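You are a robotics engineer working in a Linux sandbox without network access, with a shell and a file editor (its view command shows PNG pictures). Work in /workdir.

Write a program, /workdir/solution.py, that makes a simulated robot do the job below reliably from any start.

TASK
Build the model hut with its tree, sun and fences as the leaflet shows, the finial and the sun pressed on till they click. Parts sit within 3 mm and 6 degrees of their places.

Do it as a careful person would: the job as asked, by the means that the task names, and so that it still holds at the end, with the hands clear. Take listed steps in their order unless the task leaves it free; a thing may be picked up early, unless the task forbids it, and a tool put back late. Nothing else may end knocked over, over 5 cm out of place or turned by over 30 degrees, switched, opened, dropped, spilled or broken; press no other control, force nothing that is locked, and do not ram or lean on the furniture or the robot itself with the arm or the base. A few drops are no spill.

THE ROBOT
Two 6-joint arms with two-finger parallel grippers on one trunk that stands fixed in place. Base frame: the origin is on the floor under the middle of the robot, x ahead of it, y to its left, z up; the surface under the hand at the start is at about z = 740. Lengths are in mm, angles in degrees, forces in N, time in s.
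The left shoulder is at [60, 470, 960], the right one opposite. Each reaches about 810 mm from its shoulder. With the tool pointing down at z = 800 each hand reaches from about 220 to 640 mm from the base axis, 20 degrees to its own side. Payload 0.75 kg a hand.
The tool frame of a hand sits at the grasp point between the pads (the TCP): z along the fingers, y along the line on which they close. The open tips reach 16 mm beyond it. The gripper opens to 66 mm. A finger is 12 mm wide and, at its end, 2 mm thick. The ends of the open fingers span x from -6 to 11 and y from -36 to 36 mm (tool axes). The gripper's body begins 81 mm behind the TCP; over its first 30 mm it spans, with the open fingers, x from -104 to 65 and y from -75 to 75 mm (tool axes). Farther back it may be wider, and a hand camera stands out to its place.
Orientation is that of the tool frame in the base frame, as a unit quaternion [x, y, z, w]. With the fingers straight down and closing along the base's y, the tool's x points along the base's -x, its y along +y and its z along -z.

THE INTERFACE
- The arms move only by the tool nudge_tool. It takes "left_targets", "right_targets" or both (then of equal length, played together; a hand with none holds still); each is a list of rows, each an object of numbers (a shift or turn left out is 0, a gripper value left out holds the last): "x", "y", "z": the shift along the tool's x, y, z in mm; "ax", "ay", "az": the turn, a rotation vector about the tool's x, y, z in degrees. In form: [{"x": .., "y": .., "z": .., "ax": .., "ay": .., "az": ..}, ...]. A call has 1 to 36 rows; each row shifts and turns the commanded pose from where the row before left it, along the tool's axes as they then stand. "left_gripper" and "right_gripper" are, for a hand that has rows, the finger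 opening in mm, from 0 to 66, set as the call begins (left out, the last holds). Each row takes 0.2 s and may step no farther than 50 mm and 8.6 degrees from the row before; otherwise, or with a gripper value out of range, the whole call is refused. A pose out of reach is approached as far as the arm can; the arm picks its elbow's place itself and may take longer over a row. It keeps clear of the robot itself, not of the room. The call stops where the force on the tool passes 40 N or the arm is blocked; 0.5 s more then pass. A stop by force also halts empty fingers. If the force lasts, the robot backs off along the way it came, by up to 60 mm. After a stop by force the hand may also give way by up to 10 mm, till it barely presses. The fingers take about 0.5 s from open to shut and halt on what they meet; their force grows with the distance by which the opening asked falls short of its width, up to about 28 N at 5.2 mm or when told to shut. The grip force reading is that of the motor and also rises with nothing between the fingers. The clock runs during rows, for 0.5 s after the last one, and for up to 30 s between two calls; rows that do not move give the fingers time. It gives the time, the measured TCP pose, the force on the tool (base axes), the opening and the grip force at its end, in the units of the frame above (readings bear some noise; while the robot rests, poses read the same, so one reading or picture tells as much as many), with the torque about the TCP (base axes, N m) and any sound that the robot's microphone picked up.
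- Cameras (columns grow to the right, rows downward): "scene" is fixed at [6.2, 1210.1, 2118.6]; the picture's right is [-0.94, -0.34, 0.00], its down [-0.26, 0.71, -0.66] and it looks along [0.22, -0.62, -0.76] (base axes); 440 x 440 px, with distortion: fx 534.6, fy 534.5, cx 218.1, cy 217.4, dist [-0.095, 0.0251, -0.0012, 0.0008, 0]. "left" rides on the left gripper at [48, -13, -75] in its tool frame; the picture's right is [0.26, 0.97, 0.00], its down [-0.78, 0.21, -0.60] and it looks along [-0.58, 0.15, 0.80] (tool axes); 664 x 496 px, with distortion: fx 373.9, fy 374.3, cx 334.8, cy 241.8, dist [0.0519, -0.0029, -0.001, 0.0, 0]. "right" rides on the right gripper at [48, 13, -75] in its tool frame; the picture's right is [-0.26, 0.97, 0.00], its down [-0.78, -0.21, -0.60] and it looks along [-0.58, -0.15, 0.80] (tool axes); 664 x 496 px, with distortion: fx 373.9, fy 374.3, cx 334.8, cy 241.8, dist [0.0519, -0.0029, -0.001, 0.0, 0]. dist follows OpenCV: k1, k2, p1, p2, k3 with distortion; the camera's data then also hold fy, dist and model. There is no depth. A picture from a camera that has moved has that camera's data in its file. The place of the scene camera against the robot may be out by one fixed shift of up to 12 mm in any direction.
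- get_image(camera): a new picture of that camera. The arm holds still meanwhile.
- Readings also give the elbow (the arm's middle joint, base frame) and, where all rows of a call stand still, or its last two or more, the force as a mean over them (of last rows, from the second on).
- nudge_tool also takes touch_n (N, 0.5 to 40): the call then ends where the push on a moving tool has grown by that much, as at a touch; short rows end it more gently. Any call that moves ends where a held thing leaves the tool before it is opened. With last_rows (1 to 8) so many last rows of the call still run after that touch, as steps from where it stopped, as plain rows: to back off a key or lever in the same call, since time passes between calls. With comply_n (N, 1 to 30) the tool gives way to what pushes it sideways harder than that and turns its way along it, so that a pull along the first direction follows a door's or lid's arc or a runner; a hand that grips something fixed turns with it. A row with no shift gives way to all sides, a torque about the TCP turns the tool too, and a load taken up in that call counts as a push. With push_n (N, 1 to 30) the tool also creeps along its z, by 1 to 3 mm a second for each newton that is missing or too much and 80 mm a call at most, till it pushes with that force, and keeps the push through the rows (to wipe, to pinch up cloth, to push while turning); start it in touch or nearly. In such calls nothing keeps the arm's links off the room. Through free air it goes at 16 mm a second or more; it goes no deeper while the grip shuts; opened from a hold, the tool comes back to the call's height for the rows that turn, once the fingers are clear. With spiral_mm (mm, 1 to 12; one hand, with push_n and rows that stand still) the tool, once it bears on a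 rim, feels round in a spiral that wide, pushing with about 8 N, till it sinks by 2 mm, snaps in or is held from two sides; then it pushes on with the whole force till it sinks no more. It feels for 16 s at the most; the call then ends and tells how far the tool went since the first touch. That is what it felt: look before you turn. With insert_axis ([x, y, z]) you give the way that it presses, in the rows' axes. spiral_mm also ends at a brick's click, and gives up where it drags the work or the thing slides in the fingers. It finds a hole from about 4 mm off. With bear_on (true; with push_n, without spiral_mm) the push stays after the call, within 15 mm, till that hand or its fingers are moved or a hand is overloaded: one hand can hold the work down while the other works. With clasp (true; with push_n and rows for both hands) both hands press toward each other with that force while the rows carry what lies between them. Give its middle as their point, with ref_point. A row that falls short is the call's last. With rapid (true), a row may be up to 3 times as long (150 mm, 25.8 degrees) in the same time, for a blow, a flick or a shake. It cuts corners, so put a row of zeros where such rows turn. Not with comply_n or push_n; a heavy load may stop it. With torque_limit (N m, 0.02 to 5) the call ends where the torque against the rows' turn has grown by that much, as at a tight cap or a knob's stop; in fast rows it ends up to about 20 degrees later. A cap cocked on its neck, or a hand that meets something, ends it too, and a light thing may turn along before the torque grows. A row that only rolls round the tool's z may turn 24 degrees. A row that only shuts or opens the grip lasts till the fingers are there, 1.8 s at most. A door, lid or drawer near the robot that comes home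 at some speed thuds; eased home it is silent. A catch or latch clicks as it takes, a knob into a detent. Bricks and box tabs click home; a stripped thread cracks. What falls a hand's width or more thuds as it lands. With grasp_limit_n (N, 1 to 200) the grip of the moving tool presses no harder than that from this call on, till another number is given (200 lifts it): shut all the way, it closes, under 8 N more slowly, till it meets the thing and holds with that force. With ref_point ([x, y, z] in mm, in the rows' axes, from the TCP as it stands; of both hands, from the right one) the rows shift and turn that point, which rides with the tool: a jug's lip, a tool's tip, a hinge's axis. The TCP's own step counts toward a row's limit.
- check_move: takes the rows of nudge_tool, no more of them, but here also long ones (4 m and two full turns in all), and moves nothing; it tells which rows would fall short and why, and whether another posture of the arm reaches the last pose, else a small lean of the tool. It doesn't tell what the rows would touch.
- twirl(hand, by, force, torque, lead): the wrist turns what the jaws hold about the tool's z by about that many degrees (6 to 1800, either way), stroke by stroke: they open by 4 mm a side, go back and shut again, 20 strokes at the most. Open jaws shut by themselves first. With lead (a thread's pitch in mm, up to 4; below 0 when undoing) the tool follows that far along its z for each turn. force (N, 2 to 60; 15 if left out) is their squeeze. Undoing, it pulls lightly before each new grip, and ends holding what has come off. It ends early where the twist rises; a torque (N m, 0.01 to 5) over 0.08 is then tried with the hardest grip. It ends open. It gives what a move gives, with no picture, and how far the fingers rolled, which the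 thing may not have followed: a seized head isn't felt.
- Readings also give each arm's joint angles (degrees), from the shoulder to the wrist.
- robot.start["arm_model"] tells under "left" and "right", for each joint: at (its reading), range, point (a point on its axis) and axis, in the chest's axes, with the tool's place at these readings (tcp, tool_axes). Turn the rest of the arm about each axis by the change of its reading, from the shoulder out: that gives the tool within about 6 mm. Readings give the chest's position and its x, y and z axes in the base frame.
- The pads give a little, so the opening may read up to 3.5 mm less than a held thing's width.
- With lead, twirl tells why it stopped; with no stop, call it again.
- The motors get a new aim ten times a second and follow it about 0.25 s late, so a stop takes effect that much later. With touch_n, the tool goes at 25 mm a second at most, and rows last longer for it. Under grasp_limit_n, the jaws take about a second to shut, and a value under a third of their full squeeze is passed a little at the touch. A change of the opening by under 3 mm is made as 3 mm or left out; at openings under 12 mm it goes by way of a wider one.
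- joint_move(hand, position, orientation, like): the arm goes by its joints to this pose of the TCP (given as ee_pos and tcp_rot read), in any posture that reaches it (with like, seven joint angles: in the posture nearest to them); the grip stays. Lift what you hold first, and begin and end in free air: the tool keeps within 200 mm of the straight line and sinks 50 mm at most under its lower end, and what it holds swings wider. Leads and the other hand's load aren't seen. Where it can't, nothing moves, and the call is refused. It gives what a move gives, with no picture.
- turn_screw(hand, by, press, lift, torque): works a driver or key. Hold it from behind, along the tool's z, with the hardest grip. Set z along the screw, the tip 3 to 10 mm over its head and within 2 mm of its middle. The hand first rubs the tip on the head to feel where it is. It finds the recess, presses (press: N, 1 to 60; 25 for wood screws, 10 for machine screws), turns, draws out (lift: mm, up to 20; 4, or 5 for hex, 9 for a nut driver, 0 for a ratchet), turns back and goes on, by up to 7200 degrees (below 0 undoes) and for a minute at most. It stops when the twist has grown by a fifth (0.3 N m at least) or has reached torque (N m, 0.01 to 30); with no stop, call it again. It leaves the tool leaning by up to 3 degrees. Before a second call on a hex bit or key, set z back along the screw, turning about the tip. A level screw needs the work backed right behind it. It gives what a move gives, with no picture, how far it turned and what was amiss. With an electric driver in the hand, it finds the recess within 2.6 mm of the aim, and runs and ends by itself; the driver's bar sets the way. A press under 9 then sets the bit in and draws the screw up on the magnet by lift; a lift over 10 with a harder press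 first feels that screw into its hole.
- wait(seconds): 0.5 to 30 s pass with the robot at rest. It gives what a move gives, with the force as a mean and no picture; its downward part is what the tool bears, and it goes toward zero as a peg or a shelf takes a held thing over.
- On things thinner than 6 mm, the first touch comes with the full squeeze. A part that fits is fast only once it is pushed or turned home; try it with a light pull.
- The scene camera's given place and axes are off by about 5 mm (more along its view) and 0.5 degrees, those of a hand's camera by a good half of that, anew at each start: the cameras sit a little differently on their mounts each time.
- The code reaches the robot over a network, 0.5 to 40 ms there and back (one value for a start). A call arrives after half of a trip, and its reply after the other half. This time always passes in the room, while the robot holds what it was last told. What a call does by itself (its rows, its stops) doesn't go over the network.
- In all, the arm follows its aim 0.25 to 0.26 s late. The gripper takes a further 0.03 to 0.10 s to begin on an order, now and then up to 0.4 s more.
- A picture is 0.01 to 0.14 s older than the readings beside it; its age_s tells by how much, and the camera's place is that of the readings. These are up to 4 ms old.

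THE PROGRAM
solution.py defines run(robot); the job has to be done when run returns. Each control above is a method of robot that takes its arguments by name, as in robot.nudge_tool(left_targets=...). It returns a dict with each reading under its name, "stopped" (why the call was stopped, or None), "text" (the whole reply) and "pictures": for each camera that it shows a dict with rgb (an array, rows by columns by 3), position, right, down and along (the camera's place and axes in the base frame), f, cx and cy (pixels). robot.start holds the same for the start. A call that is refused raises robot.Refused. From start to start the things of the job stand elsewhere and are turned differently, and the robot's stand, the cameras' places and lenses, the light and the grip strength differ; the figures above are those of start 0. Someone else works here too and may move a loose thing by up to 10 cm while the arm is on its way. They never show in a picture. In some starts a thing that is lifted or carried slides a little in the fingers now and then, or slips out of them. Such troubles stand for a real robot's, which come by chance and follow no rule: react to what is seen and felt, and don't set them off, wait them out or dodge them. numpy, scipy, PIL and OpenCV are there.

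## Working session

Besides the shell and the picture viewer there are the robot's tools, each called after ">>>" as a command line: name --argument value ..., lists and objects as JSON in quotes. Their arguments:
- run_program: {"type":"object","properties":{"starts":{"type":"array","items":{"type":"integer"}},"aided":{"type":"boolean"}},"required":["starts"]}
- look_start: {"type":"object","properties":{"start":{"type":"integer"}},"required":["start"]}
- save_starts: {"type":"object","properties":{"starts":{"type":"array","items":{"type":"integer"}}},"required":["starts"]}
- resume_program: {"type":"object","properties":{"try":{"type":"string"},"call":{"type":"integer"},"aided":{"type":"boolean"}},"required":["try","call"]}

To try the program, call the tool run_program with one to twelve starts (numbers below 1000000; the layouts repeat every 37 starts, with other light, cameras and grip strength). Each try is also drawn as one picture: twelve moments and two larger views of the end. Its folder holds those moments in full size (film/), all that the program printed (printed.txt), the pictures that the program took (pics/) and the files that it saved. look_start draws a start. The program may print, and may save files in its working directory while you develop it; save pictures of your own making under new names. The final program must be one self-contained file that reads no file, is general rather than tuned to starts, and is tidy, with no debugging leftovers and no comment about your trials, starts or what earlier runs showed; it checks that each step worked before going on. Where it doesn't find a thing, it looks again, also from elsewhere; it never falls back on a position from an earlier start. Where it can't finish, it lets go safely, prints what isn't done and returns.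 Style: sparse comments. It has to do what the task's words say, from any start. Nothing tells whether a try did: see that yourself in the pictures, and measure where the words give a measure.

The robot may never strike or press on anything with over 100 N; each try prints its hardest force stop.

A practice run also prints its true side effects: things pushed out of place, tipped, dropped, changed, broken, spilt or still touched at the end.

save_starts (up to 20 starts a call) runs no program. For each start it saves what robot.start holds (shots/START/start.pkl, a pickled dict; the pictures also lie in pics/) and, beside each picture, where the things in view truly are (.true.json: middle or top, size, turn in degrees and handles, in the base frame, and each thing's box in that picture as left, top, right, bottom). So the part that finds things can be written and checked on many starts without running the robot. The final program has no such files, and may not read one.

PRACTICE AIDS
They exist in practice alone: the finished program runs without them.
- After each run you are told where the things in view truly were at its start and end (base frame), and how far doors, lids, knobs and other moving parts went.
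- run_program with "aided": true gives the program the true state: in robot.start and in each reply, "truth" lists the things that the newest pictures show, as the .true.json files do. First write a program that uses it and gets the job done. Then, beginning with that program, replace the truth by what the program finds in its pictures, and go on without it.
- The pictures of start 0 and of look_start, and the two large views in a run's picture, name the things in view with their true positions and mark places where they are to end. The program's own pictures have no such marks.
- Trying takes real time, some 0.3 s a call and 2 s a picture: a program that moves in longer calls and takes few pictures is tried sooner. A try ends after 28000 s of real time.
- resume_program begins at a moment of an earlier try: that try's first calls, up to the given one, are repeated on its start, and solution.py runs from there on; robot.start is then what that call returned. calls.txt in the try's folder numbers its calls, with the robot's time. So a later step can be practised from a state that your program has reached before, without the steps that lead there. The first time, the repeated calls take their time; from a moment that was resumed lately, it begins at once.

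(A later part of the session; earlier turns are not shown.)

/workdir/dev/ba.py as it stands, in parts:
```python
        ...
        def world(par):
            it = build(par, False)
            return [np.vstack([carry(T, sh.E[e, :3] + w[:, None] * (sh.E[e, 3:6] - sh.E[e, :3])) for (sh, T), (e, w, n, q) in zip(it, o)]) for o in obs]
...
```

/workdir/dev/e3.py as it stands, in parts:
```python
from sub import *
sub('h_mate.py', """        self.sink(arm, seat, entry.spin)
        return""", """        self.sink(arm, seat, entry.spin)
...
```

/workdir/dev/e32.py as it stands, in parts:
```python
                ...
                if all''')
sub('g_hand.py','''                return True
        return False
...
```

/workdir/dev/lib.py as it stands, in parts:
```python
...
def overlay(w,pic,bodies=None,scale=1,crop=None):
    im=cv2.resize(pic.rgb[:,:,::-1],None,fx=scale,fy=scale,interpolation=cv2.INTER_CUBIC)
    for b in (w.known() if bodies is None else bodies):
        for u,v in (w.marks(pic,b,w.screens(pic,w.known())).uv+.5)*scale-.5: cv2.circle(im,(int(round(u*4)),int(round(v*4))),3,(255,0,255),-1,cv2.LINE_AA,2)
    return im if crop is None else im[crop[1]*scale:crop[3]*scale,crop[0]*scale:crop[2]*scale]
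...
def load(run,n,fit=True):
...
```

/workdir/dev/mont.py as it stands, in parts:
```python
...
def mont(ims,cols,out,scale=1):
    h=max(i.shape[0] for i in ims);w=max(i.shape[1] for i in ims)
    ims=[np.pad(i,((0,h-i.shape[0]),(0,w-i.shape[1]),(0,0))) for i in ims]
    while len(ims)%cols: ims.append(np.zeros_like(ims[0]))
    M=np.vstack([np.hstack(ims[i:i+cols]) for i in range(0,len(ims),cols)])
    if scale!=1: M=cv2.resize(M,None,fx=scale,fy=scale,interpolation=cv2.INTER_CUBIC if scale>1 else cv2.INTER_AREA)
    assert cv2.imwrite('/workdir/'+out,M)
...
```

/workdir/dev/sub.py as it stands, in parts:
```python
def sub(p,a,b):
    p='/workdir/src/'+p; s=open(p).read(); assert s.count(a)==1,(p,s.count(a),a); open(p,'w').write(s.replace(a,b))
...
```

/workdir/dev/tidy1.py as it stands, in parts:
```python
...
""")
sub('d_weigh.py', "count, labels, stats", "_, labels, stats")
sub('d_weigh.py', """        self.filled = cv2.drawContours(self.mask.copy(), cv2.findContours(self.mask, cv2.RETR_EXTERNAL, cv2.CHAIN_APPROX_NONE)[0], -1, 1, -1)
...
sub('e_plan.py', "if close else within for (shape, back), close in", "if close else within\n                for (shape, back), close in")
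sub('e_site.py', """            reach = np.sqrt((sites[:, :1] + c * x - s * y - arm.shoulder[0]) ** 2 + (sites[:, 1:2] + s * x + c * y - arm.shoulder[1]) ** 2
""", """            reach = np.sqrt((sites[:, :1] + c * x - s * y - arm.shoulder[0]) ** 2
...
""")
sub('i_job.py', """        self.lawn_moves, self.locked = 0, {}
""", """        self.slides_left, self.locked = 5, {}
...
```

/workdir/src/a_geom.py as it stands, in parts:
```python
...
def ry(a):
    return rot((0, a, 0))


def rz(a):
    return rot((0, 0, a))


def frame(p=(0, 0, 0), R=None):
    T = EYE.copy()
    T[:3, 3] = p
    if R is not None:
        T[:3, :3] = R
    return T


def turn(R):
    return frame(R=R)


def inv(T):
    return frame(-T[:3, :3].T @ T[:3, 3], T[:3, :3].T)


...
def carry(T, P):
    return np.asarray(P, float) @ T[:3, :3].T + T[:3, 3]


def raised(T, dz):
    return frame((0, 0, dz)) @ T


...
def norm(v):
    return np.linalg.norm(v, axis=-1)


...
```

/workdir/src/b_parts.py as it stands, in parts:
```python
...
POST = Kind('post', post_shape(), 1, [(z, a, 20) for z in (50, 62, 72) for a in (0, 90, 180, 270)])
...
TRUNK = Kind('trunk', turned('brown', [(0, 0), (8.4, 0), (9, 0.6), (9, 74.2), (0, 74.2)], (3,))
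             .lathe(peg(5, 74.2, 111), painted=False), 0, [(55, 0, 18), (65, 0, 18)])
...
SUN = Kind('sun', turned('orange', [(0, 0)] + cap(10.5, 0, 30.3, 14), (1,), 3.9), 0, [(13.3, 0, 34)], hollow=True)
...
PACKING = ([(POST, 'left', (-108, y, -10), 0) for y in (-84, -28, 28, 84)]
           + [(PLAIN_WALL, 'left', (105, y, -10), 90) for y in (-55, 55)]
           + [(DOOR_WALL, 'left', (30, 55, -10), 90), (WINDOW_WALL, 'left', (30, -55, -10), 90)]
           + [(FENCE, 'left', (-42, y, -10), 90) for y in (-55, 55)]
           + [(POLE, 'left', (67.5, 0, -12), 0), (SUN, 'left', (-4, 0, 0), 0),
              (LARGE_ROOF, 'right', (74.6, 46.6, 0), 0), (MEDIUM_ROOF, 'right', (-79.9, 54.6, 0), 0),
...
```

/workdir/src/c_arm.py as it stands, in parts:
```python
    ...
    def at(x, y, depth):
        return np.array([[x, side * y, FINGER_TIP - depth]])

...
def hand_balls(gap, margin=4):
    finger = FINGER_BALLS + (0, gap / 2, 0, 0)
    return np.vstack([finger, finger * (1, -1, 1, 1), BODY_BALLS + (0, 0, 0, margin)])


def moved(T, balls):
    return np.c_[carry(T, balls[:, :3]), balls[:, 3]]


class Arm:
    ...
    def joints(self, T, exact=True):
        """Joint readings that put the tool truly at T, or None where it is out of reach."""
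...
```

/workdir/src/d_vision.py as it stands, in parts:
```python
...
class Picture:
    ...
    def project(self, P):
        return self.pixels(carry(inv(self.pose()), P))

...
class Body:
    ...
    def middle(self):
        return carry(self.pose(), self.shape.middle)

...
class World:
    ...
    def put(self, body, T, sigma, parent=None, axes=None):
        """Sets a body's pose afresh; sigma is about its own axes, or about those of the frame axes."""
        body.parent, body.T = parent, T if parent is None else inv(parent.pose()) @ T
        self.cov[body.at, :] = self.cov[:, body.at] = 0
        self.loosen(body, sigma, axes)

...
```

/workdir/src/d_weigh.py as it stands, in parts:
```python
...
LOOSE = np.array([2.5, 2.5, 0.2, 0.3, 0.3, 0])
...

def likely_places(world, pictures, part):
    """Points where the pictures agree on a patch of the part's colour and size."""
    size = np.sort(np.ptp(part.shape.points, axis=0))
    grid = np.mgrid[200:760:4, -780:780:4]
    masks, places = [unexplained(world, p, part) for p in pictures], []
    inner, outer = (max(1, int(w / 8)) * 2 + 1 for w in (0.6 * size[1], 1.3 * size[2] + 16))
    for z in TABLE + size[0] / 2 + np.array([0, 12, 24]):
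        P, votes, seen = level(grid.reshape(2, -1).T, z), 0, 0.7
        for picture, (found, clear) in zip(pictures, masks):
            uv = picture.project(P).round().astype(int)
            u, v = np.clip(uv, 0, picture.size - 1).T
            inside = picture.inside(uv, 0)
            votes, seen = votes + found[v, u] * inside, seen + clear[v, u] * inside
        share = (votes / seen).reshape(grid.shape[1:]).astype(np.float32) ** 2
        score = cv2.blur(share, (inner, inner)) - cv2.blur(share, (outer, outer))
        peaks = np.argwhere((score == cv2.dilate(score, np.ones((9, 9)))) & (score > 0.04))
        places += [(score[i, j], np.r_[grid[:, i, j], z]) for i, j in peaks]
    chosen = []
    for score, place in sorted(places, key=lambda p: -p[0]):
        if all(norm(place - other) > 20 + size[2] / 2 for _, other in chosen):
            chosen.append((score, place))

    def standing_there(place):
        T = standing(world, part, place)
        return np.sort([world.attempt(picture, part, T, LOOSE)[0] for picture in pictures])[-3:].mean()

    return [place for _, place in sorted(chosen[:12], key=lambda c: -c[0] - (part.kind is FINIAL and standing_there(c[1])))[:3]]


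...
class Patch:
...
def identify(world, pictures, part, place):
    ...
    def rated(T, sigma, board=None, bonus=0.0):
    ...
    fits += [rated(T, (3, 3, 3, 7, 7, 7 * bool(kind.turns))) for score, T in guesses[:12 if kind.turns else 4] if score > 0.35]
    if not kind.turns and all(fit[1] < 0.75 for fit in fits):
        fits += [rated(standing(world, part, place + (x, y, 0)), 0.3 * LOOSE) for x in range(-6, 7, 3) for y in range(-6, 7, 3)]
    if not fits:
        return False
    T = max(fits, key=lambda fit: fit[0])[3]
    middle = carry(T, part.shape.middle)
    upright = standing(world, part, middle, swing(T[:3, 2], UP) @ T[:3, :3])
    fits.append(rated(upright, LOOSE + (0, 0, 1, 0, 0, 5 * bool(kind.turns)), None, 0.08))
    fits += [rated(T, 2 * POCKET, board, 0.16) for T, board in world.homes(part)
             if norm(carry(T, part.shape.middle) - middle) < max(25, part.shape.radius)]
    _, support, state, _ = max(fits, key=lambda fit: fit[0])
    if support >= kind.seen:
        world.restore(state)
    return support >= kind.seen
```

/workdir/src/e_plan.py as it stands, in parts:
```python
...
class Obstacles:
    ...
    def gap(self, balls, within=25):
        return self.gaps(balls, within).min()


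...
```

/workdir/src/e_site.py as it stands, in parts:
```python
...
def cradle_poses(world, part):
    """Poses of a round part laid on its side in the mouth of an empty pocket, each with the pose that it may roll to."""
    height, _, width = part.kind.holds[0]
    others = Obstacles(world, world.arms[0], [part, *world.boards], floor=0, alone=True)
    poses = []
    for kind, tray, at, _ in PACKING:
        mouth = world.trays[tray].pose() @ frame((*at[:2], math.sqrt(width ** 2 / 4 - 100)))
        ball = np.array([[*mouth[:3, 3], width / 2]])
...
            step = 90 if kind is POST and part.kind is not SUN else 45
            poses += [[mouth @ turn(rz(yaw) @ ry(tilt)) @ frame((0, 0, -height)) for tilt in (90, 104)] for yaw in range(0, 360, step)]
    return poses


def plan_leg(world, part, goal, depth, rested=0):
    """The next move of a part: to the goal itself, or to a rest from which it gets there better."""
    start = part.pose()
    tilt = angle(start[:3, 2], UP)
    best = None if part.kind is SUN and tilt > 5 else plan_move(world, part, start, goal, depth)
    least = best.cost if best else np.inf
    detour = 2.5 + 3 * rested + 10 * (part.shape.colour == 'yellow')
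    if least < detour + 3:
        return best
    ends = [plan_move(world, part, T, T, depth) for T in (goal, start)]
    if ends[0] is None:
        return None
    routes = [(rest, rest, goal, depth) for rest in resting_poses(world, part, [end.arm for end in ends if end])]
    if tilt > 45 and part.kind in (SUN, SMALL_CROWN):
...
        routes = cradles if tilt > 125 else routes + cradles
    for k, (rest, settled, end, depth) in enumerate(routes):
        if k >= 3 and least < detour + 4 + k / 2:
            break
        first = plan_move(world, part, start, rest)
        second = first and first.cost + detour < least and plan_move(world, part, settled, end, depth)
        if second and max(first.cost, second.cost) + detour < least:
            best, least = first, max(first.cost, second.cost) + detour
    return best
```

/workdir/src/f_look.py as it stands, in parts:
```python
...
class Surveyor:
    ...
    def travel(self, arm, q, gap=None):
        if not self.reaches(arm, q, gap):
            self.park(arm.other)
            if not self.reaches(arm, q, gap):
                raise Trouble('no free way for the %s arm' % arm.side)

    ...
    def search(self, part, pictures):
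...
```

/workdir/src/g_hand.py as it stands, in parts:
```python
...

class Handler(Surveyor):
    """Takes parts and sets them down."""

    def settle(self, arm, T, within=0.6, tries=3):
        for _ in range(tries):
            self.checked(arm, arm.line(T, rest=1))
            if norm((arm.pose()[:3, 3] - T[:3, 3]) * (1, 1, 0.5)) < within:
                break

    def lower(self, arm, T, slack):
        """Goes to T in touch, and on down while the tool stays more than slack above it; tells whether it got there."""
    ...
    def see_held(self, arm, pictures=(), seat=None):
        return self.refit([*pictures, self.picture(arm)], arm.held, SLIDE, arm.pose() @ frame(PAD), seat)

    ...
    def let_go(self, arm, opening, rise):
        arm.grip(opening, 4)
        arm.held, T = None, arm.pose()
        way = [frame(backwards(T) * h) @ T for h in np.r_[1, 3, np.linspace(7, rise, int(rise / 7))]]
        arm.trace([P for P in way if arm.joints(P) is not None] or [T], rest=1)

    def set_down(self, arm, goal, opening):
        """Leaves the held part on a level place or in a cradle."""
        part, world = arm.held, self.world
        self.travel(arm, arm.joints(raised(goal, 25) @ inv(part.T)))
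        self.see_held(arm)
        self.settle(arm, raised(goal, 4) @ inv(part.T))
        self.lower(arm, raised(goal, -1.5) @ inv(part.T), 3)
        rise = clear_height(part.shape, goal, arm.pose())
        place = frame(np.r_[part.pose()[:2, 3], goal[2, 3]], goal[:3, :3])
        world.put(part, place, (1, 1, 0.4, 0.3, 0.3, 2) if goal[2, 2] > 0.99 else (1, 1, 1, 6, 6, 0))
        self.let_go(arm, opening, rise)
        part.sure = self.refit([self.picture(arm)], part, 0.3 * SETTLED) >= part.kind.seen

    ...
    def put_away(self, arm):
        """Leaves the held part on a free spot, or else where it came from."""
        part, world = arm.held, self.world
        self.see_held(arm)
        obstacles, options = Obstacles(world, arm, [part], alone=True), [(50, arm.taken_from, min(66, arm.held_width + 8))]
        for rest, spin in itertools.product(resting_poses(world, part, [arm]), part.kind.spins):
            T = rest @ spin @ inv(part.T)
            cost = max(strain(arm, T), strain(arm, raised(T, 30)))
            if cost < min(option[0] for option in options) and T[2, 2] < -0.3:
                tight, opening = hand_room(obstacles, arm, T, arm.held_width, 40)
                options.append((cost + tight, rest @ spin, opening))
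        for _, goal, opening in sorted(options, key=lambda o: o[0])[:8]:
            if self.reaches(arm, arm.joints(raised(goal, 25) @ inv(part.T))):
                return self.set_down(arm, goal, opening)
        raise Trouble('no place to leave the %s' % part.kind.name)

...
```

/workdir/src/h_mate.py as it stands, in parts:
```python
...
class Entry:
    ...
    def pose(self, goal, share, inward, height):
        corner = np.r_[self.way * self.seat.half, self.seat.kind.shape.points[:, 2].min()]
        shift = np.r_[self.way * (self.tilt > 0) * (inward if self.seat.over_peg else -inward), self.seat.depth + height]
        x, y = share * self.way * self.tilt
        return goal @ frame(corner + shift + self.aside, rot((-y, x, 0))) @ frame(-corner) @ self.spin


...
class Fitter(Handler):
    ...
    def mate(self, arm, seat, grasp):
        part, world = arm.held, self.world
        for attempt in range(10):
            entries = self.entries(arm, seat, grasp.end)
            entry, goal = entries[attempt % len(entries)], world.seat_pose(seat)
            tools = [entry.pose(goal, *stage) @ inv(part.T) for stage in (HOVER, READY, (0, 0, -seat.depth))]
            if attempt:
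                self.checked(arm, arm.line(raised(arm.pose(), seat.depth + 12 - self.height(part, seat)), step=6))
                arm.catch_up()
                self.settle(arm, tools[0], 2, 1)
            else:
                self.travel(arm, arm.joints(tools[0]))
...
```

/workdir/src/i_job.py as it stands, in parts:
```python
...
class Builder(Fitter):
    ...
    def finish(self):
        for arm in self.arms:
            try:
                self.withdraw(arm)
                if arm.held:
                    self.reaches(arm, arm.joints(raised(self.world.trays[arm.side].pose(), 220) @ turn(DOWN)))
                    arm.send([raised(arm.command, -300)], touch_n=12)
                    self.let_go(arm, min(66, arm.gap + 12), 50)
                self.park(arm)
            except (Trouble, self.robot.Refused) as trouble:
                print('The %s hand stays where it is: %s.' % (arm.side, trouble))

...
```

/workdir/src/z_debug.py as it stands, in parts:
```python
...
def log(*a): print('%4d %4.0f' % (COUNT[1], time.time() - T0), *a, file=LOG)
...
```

View /workdir/v/a.png

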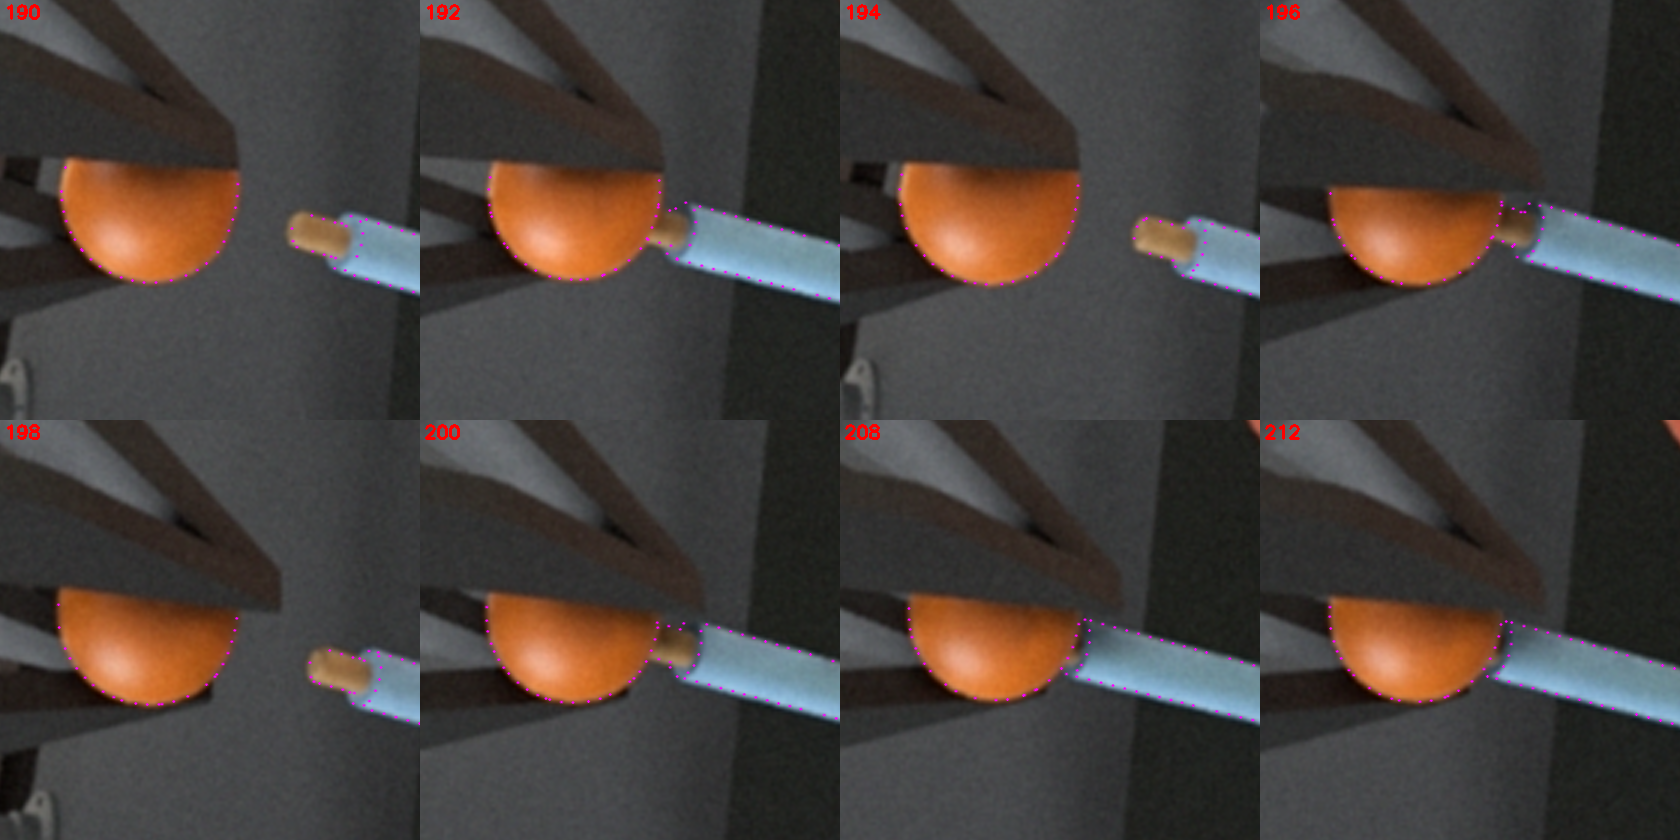

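```bash
cd /workdir; cat > dev/a_tmp.py <<'E'
import re,glob,collections
C=collections.defaultdict(list)
for run in sorted(glob.glob('/workdir/runs/0[34]*/log.txt')):
    take=None
    for l in open(run):
        if 'TAKE' in l:
            m=re.search(r'TAKE (.*) (left|right) cost',l); rec=[run.split('/')[-2],'']; C[m[1]].append(rec)
        elif ' ENTER ' in l: rec[1]+='T' if ' True ' in l else 'f'
for k,v in C.items():
    print(k,dict(sorted(collections.Counter(r[1] for r in v if r[1]).items(),key=lambda x:len(x[0]))))
print([r for r in C['sun'] if len(r[1])>2])
E
python dev/a_tmp.py; awk '/seat16/{f=1} /seat17/{f=0} f' runs/049_start99/log.txt | grep -v "   pic\|    at \|lead" | cut -c1-170 | head -50; awk '/seat16/{f=1} /seat17/{f=0} f' runs/049_start106/log.txt | grep -v "   pic\|    at \|lead" | cut -c1-170 | head -40
```

```text
post {'T': 259, 'fT': 36, 'fffffT': 1}
plain wall {'T': 144, 'fT': 1, 'ff': 3, 'ffT': 3, 'ffff': 1}
door wall {'T': 65, 'fT': 7, 'fffT': 1}
window wall {'T': 71, 'fT': 2}
large roof {'T': 74}
medium roof {'T': 71, 'f': 1, 'fT': 3, 'fffff': 1, 'ffffff': 1}
small roof {'T': 73}
finial {'T': 66, 'fT': 5, 'ffT': 1}
pole {'T': 73}
trunk {'T': 71, 'fT': 1}
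large crown {'T': 72}
small crown {'T': 69, 'fT': 2, 'ffffffffT': 1, 'ffffffffff': 1}
sun {'T': 67, 'fT': 1, 'ffT': 1, 'ffffffffff': 8, 'fffffffffT': 1}
fence {'T': 108, 'f': 5, 'fT': 25, 'ff': 1, 'ffT': 6, 'ffff': 1, 'fffT': 3}
[['030_start23', 'ffT'], ['039_start66', 'ffffffffff'], ['039_start66', 'ffffffffff'], ['039_start66', 'ffffffffff'], ['039_start66', 'ffffffffff'], ['039_start66', 'ffffffffff'], ['039_start66', 'ffffffffff'], ['043_start90', 'fffffffffT'], ['049_start104', 'ffffffffff'], ['049_start99', 'ffffffffff']]
 665 1915    CHECKPOINT seat16 call 665
 676 1960 EXAMINE sun True [438. 526. 755.] [436.9 521.9 769.9] yaw -34 tilt 165.1 pic 149
 676 1967 TAKE sun left cost 7.7 lean 120 [ 0.   0.  13.3] 34 50 50 from [436.9 521.9 769.9] yaw -34 tilt 165.1 to [338. 265. 772.] pic 150
 685 1996  closed 32.3 28.1 [0.07 0.01 0.78 0.05 0.08 0.01]
 687 2000  held 32.3 [ 0.16 -0.01 -0.96 -0.64 -0.16  0.99]
 693 2019     lower True [ 0.42 -0.61  2.95] [-4.1, 4.1, 7.9]
 696 2024  set down
 705 2067 EXAMINE sun True [339. 281. 771.] [337.5 265.6 773.9] yaw -2 tilt 102.8 pic 156
 705 2097 TAKE sun left cost 6.3 lean 60 [ 0.   0.  13.3] 34 40 50 from [337.5 265.6 773.9] yaw -2 tilt 102.8 to [515. 410. 758.] pic 157
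 714 2119  closed 32.5 28.1 [-1.67  0.03  0.66  0.06 -0.31 -0.51]
 716 2123  held 32.6 [ 0.42  0.21 -1.32  0.38 -0.62 -1.28]
 724 2138     lower True [ 0.73 -0.45  1.  ] [-9.9, -1.2, 7.5]
 727 2143  set down
 736 2168 EXAMINE sun True [515. 409. 773.] [514.8 409.  757.5] yaw -90 tilt 0.0 pic 163
 736 2169 TAKE sun left cost 2.3 lean 30 [ 0.   0.  13.3] 34 50 50 from [514.8 409.  757.5] yaw -90 tilt 0.0 to [534.  10. 894.] pic 164
 743 2183  closed 32.3 28.0 [-0.54 -0.02 -1.25 -0.16 -0.16 -0.01]
 745 2187  held 32.3 [-0.32  0.03 -1.59 -0.29  0.64  0.07]
 751 2203  sight 0.89 hold [ -9.1    0.1  -16.69] rel [ 2.59  1.34 26.58 -0.21 -0.2  -0.  ] seat [-0.42 -0.18  1.08] pic 167
 763 2228  sight 0.84 hold [-7.85  0.09 -8.32] rel [-1.75  0.97 13.99 -1.3  -2.59  0.  ] seat [1.73 0.   1.03] pic 169
 763 2228  ENTER sun False [0.71 0.71] [0 0] [-1.75  0.97 13.99 -1.3  -2.59  0.  ]
 768 2241  sight 0.72 hold [-8.12  0.09 -8.03] rel [ 2.58  0.48 33.29 -0.92 -1.46 -0.  ] seat [-0.25 -0.12  1.15] pic 171
 778 2271  sight 0.74 hold [-8.34  0.06 -7.75] rel [-1.18  0.56 13.8   0.25 -0.18  0.  ] seat [-1.6   0.07  1.09] pic 173
 778 2271  ENTER sun False [0.71 0.71] [0 0] [-1.18  0.56 13.8   0.25 -0.18  0.  ]
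 783 2287  sight 0.82 hold [-8.43  0.06 -7.76] rel [ 0.24  3.45 32.07 -0.3  -0.84  0.  ] seat [-0.2  -0.3   1.14] pic 175
 793 2311  sight 0.79 hold [-8.51  0.04 -7.63] rel [-0.47 -0.36 13.73  0.61  1.12  0.  ] seat [-2.86  0.79  0.97] pic 177
 793 2311  ENTER sun False [0.71 0.71] [0 0] [-0.47 -0.36 13.73  0.61  1.12  0.  ]
 798 2324  sight 0.69 hold [-8.55  0.05 -7.63] rel [-1.16 -0.01 29.19 -0.38 -1.12  0.  ] seat [-0.13 -0.27  1.04] pic 179
 809 2349  sight 0.81 hold [-8.63  0.05 -7.45] rel [-1.04  0.82 13.78  0.34  0.23 -0.  ] seat [-0.62  0.5   0.99] pic 181
 809 2349  ENTER sun False [0.71 0.71] [0 0] [-1.04  0.82 13.78  0.34  0.23 -0.  ]
 814 2358  sight 0.85 hold [-8.76  0.03 -7.33] rel [ 1.05  0.02 31.32 -0.54 -0.73 -0.  ] seat [ 0.01 -0.29  1.07] pic 183
 825 2381  sight 0.82 hold [-8.94  0.   -7.17] rel [ 0.44  0.26 14.11 -0.13 -0.5   0.  ] seat [-1.3  -1.05  0.99] pic 185
 825 2381  ENTER sun False [0.71 0.71] [0 0] [ 0.44  0.26 14.11 -0.13 -0.5   0.  ]
 830 2390  sight 0.90 hold [-9.1   0.01 -7.12] rel [-0.53 -1.26 33.06 -0.37 -0.8   0.  ] seat [ 0.07 -0.48  1.1 ] pic 187
 841 2411  sight 0.92 hold [-9.28  0.01 -6.81] rel [ 0.45  0.23 13.91 -0.44 -0.55 -0.  ] seat [-0.79 -0.3   1.06] pic 189
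 841 2411  ENTER sun False [0.71 0.71] [0 0] [ 0.45  0.23 13.91 -0.44 -0.55 -0.  ]
 846 2419  sight 0.76 hold [-9.47 -0.   -6.61] rel [-1.9   0.57 31.46 -0.22 -0.37 -0.  ] seat [ 0.08 -0.32  1.12] pic 191
 853 2437  sight 0.84 hold [-9.44  0.01 -6.66] rel [ 1.21 -0.66 13.89  0.25  0.24 -0.  ] seat [-2.    1.98  1.09] pic 193
 853 2437  ENTER sun False [0.71 0.71] [0 0] [ 1.21 -0.66 13.89  0.25  0.24 -0.  ]
 858 2449  sight 0.82 hold [-9.51 -0.01 -6.44] rel [-1.77  1.39 31.06 -0.55 -0.86 -0.  ] seat [ 0.16 -0.28  1.08] pic 195
 869 2472  sight 0.96 hold [-9.6  -0.03 -6.49] rel [ 0.47  0.72 13.88  0.28  0.04 -0.  ] seat [-1.82  0.23  1.01] pic 197
 869 2472  ENTER sun False [0.71 0.71] [0 0] [ 0.47  0.72 13.88  0.28  0.04 -0.  ]
 874 2480  sight 0.84 hold [-9.64 -0.04 -6.41] rel [ 0.04 -0.37 32.    0.29  0.06 -0.  ] seat [ 0.01 -0.14  1.1 ] pic 199
 884 2503  sight 0.78 hold [-9.78 -0.08 -6.23] rel [-2.19 -0.32 12.75  0.21 -0.43  0.  ] seat [1.36 1.57 1.08] pic 201
 884 2503  ENTER sun False [0.71 0.71] [0 0] [-2.19 -0.32 12.75  0.21 -0.43  0.  ]
 889 2518  sight 0.87 hold [-9.89 -0.09 -6.19] rel [ 0.73  2.03 34.77 -0.16 -0.29  0.  ] seat [ 0.04 -0.07  1.16] pic 203
 900 2548  sight 0.90 hold [-9.85 -0.12 -6.05] rel [-1.21 -0.01 13.1   0.39  0.35 -0.  ] seat [ 0.14 -0.15  1.12] pic 205
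 900 2548  ENTER sun False [0.71 0.71] [0 0] [-1.21 -0.01 13.1   0.39  0.35 -0.  ]
 900 2548 TROUBLE the sun does not go in | mate < fill pic 205
 900 2548    CHECKPOINT trouble1 call 900
 901 2552 SURVEY 2 pic 206
 710 1754    CHECKPOINT seat16 call 710
 722 1787 EXAMINE sun True [520. 130. 756.] [516.4 138.6 767.7] yaw 13 tilt 139.0 pic 150
 722 1810 TAKE sun left cost 8.1 lean 140 [ 0.   0.  13.3] 34 50 50 from [516.4 138.6 767.7] yaw 13 tilt 139.0 to [332. 290. 772.] pic 151
 730 1832  closed 32.1 32.4 [-0.56 -0.01 -1.39 -0.11 -0.07 -0.04]
 732 1836  held 32.1 [-1.92  0.11 -1.   -0.45  0.71  0.51]
 741 1865     lower True [-0.04  1.02  0.78] [-0.1, 2.4, 8.5]
 744 1869  set down
 753 1899 EXAMINE sun True [341. 301. 771.] [340.  300.1 757.5] yaw 4 tilt 0.0 pic 157
 753 1899 TAKE sun left cost 1.6 lean 0 [ 0.   0.  13.3] 34 50 50 from [340.  300.1 757.5] yaw 4 tilt 0.0 to [418. 130. 894.] pic 158
 762 1921 TROUBLE the grip missed the sun | close_on < take < fill pic 158
 762 1921    CHECKPOINT trouble1 call 762
 762 1921 SURVEY 2 pic 159
 811 2018 EXAMINE sun True [340. 304. 755.] [330.6 289.3 771. ] yaw -40 tilt 89.7 pic 173
 811 2018    CHECKPOINT seat16 call 811
 820 2063 EXAMINE sun True [340. 301. 771.] [330.9 289.  771.4] yaw -40 tilt 90.9 pic 176
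 820 2079 TAKE sun left cost 5.1 lean 50 [ 0.   0.  13.3] 34 40 50 from [330.9 289.  771.4] yaw -40 tilt 90.9 to [446. 290. 758.] pic 177
 829 2102  closed 32.1 32.1 [-0.73  0.01  1.83 -0.22  0.18 -0.85]
 831 2107  held 32.1 [-0.32  0.02 -1.4  -0.64 -1.79 -0.25]
 840 2126     lower True [1.18 0.64 2.88] [-12.7, 5.5, 14.3]
 843 2131  set down
 853 2159 EXAMINE sun True [449. 288. 773.] [449.1 287.9 757.4] yaw 0 tilt 0.0 pic 183
 853 2159 TAKE sun left cost 1.6 lean 0 [ 0.   0.  13.3] 34 50 50 from [449.1 287.9 757.4] yaw 0 tilt 0.0 to [418. 130. 894.] pic 184
 860 2173  closed 32.1 32.4 [ 0.33  0.02 -0.5   0.12 -0.05 -0.13]
 862 2176  held 32.1 [ 0.84  0.07 -1.97 -0.05 -0.36 -0.16]
 868 2199  sight 0.98 hold [ -3.16   0.06 -18.62] rel [-0.46 -0.45 30.31 -0.51  0.51 -0.  ] seat [0.18 0.44 1.02] pic 187
 878 2221  ENTER sun True [0.71 0.71] [0 0] [ 1.18  0.84  0.86 -0.01 -0.22 -0.  ]
 882 2233 GAUGE sun 0.99 [ 0.32  0.14  1.07 -0.03 -0.05 -0.  ] misfit 0.72 pic 189
 882 2233    CHECKPOINT lock16 call 882
 889 2252 GAUGE sun 0.96 [ 0.08 -0.12  1.26 -0.12  0.04  0.  ] misfit 0.83 pic 191
 889 2252  PRESS left lean 0 24
 903 2284 GAUGE sun 0.90 [-0.13 -1.11  0.42 -0.2  -0.1   0.  ] misfit 0.48 pic 193
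 903 2284 LOCK True
```

```bash
cd /workdir; grep -n "40 N" runs/049_start106/log.txt | cut -c1-150; awk '$1>=741 && $1<=762' runs/049_start106/log.txt | cut -c1-170; cat > dev/a_tmp.py <<'E'
from lib import *
ims=[]
for n in (154,155,156,157,158,174,175,176):
    w,p=load('049_start106',n,False)
    u,v=np.clip(p.project(np.array([[340,300,771.]]))[0].astype(int),(90,90),(574,406))
    im=overlay(w,p,[],2,(u-90,v-90,u+90,v+90)).copy(); cv2.putText(im,str(n),(4,18),0,.6,(0,0,255),2); ims.append(im)
mont(ims,4,'v/a.png')
E
python dev/a_tmp.py
```

```text
498: 585 1483 REPLY stopped in row 4 (left hand): the force on the tool passed its limit at 40 N (the readings are from after the stop); the commanded
500: 587 1487 REPLY stopped in row 3 (left hand): the held thing left the tool; the commanded pose is now the measured one ["left joints allow a turn 
 741 1865     lower True [-0.04  1.02  0.78] [-0.1, 2.4, 8.5]
 744 1869    pic 154 l tra:100 sun:99
 744 1869  set down
 747 1875    pic 155 l tra:100
 750 1884    pic 156 l law:61 tra:100 tra:95
 753 1893    pic 157 l tra:100
 753 1899 EXAMINE sun True [341. 301. 771.] [340.  300.1 757.5] yaw 4 tilt 0.0 pic 157
 753 1899 TAKE sun left cost 1.6 lean 0 [ 0.   0.  13.3] 34 50 50 from [340.  300.1 757.5] yaw 4 tilt 0.0 to [418. 130. 894.] pic 158
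 756 1912    pic 158 l law:100 tra:100 sun:76
 762 1921 TROUBLE the grip missed the sun | close_on < take < fill pic 158
 762 1921    CHECKPOINT trouble1 call 762
 762 1921 SURVEY 2 pic 159
```

View /workdir/v/a.png

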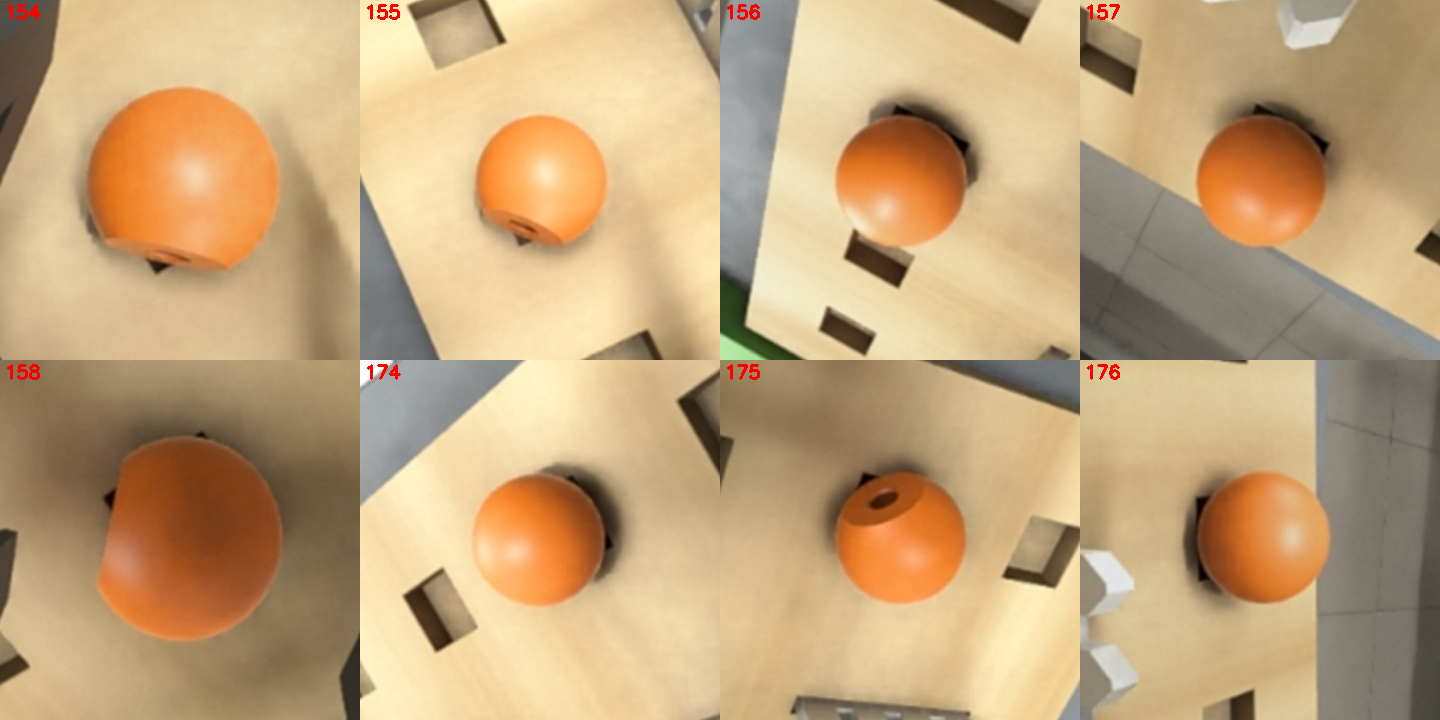

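```bash
cd /workdir; cat > dev/e_tmp.py <<'E'
from sub import *
sub('d_weigh.py','''def likely_places(''','''def cradles(world):
    """The mouths of the pockets that can cradle a round part, each with the kind that it is made for."""
    return [(world.trays[tray].pose() @ frame((*at[:2], 0)), kind) for kind, tray, at, _ in PACKING if kind in (POST, TRUNK)]


def likely_places(''')
sub('d_weigh.py','''    fits.append(rated(upright, LOOSE + (0, 0, 1, 0, 0, 5 * bool(kind.turns)), None, 0.08))
''','''    if kind is not SUN or all(norm(mouth[:2, 3] - middle[:2]) > 6 for mouth, _ in cradles(world)):
        fits.append(rated(upright, LOOSE + (0, 0, 1, 0, 0, 5 * bool(kind.turns)), None, 0.08))
''')
sub('e_site.py','''    for kind, tray, at, _ in PACKING:
        mouth = world.trays[tray].pose() @ frame((*at[:2], math.sqrt(width ** 2 / 4 - 100)))
        ball = np.array([[*mouth[:3, 3], width / 2]])
        if kind in (POST, TRUNK) and others.gap(ball) > 8:
            step = 90 if kind is POST and part.kind is not SUN else 45
            poses += [[mouth @ turn(rz(yaw) @ ry(tilt)) @ frame((0, 0, -height)) for tilt in (90, 104)] for yaw in range(0, 360, step)]
''','''    for mouth, kind in cradles(world):
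        centre = raised(mouth, math.sqrt(width ** 2 / 4 - 100))
        if others.gap(np.array([[*centre[:3, 3], width / 2]])) > 8:
            for yaw in range(0, 360, 90 if kind is POST and part.kind is not SUN else 45):
                poses.append([centre @ turn(rz(yaw) @ ry(tilt)) @ frame((0, 0, -height)) for tilt in (90, 104)])
''')
sub('e_site.py','''        cradles = [(rest, rolled, frame(rest[:3, 3]), 0) for rest, rolled in cradle_poses(world, part)]
        routes = cradles if tilt > 125 else routes + cradles
''','''        turns = [(rest, rolled, frame(rest[:3, 3]), 0) for rest, rolled in cradle_poses(world, part)]
        routes = turns if tilt > 125 else routes + turns
''')
sub('g_hand.py','''class Handler(Surveyor):''','''def leaving_pose(arm, goal):
    """The tool pose that leaves the held part at goal; higher where the fingertips reach beyond the part."""
    T = goal @ inv(arm.held.T)
    hand = moved(T, hand_balls(arm.gap))
    return raised(T, max(0, carry(goal, arm.held.shape.points)[:, 2].min() + 2 - (hand[:, 2] - hand[:, 3]).min()))


class Handler(Surveyor):''')
sub('g_hand.py','''        self.travel(arm, arm.joints(raised(goal, 25) @ inv(part.T)))
        self.see_held(arm)
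        self.settle(arm, raised(goal, 4) @ inv(part.T))
        self.lower(arm, raised(goal, -1.5) @ inv(part.T), 3)
''','''        self.travel(arm, arm.joints(raised(leaving_pose(arm, goal), 25)))
        self.see_held(arm)
        self.settle(arm, raised(leaving_pose(arm, goal), 4))
        self.lower(arm, raised(leaving_pose(arm, goal), -1.5), 3)
''')
sub('g_hand.py','''            T = rest @ spin @ inv(part.T)
''','''            T = leaving_pose(arm, rest @ spin)
''')
sub('g_hand.py','''arm.joints(raised(goal, 25) @ inv(part.T))):''','''arm.joints(raised(leaving_pose(arm, goal), 25))):''')
sub('h_mate.py','''        for attempt in range(10):
''','''        for attempt in range(3 if part.kind is SUN else 8):  # The sun can roll in the fingers unseen.
''')
sub('i_job.py','''                    self.let_go(arm, min(66, arm.gap + 12), 50)
''','''                    self.world.put(arm.held, arm.held.pose(), LOOSE)
                    self.let_go(arm, min(66, arm.gap + 12), 50)
''')
E
cd dev; python e_tmp.py; cd ..; cat src/c_arm.py | sed -n 1,75p; grep -B14 "no room" runs/049_start107/log.txt | grep -v "   pic" | cut -c1-170;  grep -B8 "slipped" runs/049_start10[28]/log.txt | cut -c18-190
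```

```text
# ---------------------------------------------------------------- arms

LINKS = [((0, 0, 0), 2), ((0, 0, 0), 1), ((59.55, 0, 300), 1), ((0, 0, 300), 2), ((0, 0, 0), 1), ((0, 0, 0), 2)]
HAND_LENGTH = 199.75
JOINT_LOW = np.array([-150, -60, 18, -165, 12, -171])
JOINT_HIGH = np.array([150, 67, 150, 165, 121, 171])
STRETCH = 594
# Friction lets a joint rest anywhere in a band round its command; the shoulder's band widens and sinks with its load.
BAND = np.array([0.3, 1.2, 0.75, 0.26, 0.38, 0.3])
BAND_MIDDLE = np.array([0, 0.13, 0.36, 0, 0, 0])
BAND_GROWTH = np.array([0, 0.14, 0, 0, 0, 0])
STIFFNESS = np.array([150, 265, 227, 78, 37, 10]) * DEG
OFFSET, SAG, BASE, TIP, DRIFT, MOUNT = (slice(*s) for s in ((0, 6), (6, 10), (10, 16), (16, 22), (22, 28), (28, 34)))
LINKAGE = slice(0, MOUNT.start)
ARM_SIGMA = np.r_[[2.5] * 6, 0.1, 0.2, 0.8, 0.8, [6] * 3, [0.5] * 3, [0.4] * 3, [0.2] * 3,
                  [0.3] * 3, [0.1] * 3, [2.6] * 3, [0.35] * 3]
FINGER_TIP = 16.41


def chain(shoulder, q):
    T, out = frame(shoulder), []
    for (offset, axis), a in zip(LINKS, q):
        c, s = math.cos(a * DEG), math.sin(a * DEG)
        T = T @ frame(offset, ((c, -s, 0), (s, c, 0), (0, 0, 1)) if axis == 2 else ((c, 0, s), (0, 1, 0), (-s, 0, c)))
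        out.append(T)
    return out + [T @ frame((0, 0, HAND_LENGTH))]


def solve(shoulder, T):
    x, y, z = T[:3, 3] - HAND_LENGTH * T[:3, 2] - shoulder
    r = math.hypot(x, y)
    bend = math.acos(min(1, max(-1, (r * r + z * z - 305.85 ** 2 - 300 ** 2) / (2 * 305.85 * 300))))
    lean = math.atan2(r, z) - math.atan2(300 * math.sin(bend), 305.85 + 300 * math.cos(bend))
    waist = math.atan2(y, x)
    c, s, cp, sp = math.cos(waist), math.sin(waist), math.cos(lean + bend), math.sin(lean + bend)
    W = np.array([[c * cp, s * cp, -sp], [-s, c, 0], [c * sp, s * sp, cp]]) @ T[:3, :3]
    wrist = math.atan2(W[1, 2], W[0, 2]), math.acos(min(1, max(-1, W[2, 2]))), math.atan2(W[2, 1], -W[2, 0])
    return np.array([waist, lean, bend, *wrist]) / DEG + (0, -11.227, 11.227, 0, 0, 0)


def joint_twists(links):
    axes = np.array([T[:3, axis] for T, (_, axis) in zip(links, LINKS)])
    return np.c_[np.cross([T[:3, 3] for T in links[:6]], axes) * DEG, axes].T


def weight_torques(links):
    masses = [(1.0, links[2][:3, 3], 1), (0.8, links[3][:3, 3], 2), (0.6, carry(links[6], (0, 0, -110)), 4)]
    J = joint_twists(links) / DEG
    return np.array([sum(-0.01 * m * (J[2, j] + np.cross(J[3:, j], p * DEG)[2]) for m, p, last in masses if j <= last)
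                     for j in range(1, 5)])


def finger_section(depth):
    """Extent in x and y of a finger, measured from its pad, this far behind its tip."""
    knuckle = np.interp(depth, (42, 56, 72, 82), (0, 8, 5, 0))
    return (max(-1.35 - 0.359 * depth, -27), min(8.33 + 0.207 * depth + knuckle, 28), min(2.69 + 0.415 * depth, 24))


def finger_shape(side):
    shape = Shape('black')

    def at(x, y, depth):
        return np.array([[x, side * y, FINGER_TIP - depth]])

    lines = [(at(9.16, 4.35, 4), at(15.78, 17.63, 36), (0.5, 0.5 * side, 0.7)),
             (at(6.8, 0, 0), at(0.15, 0, 0), (0, -0.7 * side, 0.7)),
             (at(-2.79, 0.4, 4), at(-22.89, 5.94, 60), (-0.7, -0.7 * side, 0))]
    facing = np.array([9, 0, -9])
    for A, B, outward in lines:
        shape.add(A, B, outward + facing, outward - facing, SMOOTH)
    for depths in ((-0.6, 42), (42, 56, 75)):
        corners = []
        for d in depths:
            x0, x1, thick = finger_section(d)
            corners += [at(x, y, d) for x in (x0 - 0.8, x1 + 0.8) for y in (0.1 * d - 0.2, thick + 0.8)]
 905 2385  sight 0.69 hold [  5.67  -0.29 -36.23] rel [-1.8  -0.5   5.3  -0.11 -0.68  0.84] seat [0. 0. 0.] pic 194
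 905 2385  ENTER fen False [ 1. -1.] [ 5 12] [-1.8  -0.5   5.3  -0.11 -0.68  0.84]
 905 2385 TROUBLE no room for the hand | entries < mate < fill pic 194
/log.txt- 488 1277 MEASURE medium roof [ 1.25 -0.01] [ 1.05 -0.13] pic 114
/log.txt- 488 1277    CHECKPOINT seat10 call 488
/log.txt- 488 1277 TAKE small roof right cost 3.1 lean 40 [ 0.  0. 33.] 12 28 28 from [ 354.9 -239.6  758. ] yaw -3 tilt 0.0 to [386. 154. 880.] pic 115
/log.txt- 493 1290    pic 115 r tra:71 sr:99
/log.txt- 498 1296  closed 11.8 26.2 [-0.06  0.03  0.24  0.26  0.04  0.02]
/log.txt- 500 1300    pic 116 r tra:32 sr:95
/log.txt- 500 1300  held 11.8 [-0.55 -0.07  0.14 -0.    0.15  0.28]
/log.txt- 502 1304 REPLY stopped in row 5 (right hand): the held thing left the tool; the commanded pose is now the measured one ["right joints allow a turn about the tool's
/log.txt: 502 1304 TROUBLE the small roof slipped out of the fingers | checked < reaches < travel < mate < fill pic 116

/log.txt- 599 1637    pic 133 l law:60 tra:49 tru:98 pos:99
/log.txt- 599 1637    pic 134 r law:94 tra:68 tra:94 tru:100 pos:100 ww:89
/log.txt- 599 1637 GAUGE trunk 0.99 [-0.18 -0.13 -0.14 -0.04 -0.09  0.  ] misfit 0.11 pic 134
/log.txt- 599 1637    CHECKPOINT seat14 call 599
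/log.txt- 599 1638 TAKE large crown right cost 1.6 lean 10 [ 0.  0. 14.] 55 66 66 from [ 463.4 -256.   758. ] yaw 1 tilt 0.0 to [400.  20. 828.] pic 135
/log.txt- 604 1645    pic 135 r tra:100 lc:82
/log.txt- 608 1649  closed 53.9 33.3 [ 0.08 -0.   -0.35 -0.12 -0.12 -0.22]
/log.txt- 609 1652 REPLY stopped in row 9 (right hand): the held thing left the tool; the commanded pose is now the measured one ["right joints allow a turn about the tool's
/log.txt: 609 1652 TROUBLE the large crown slipped out of the fingers | checked < take < fill pic 135
```

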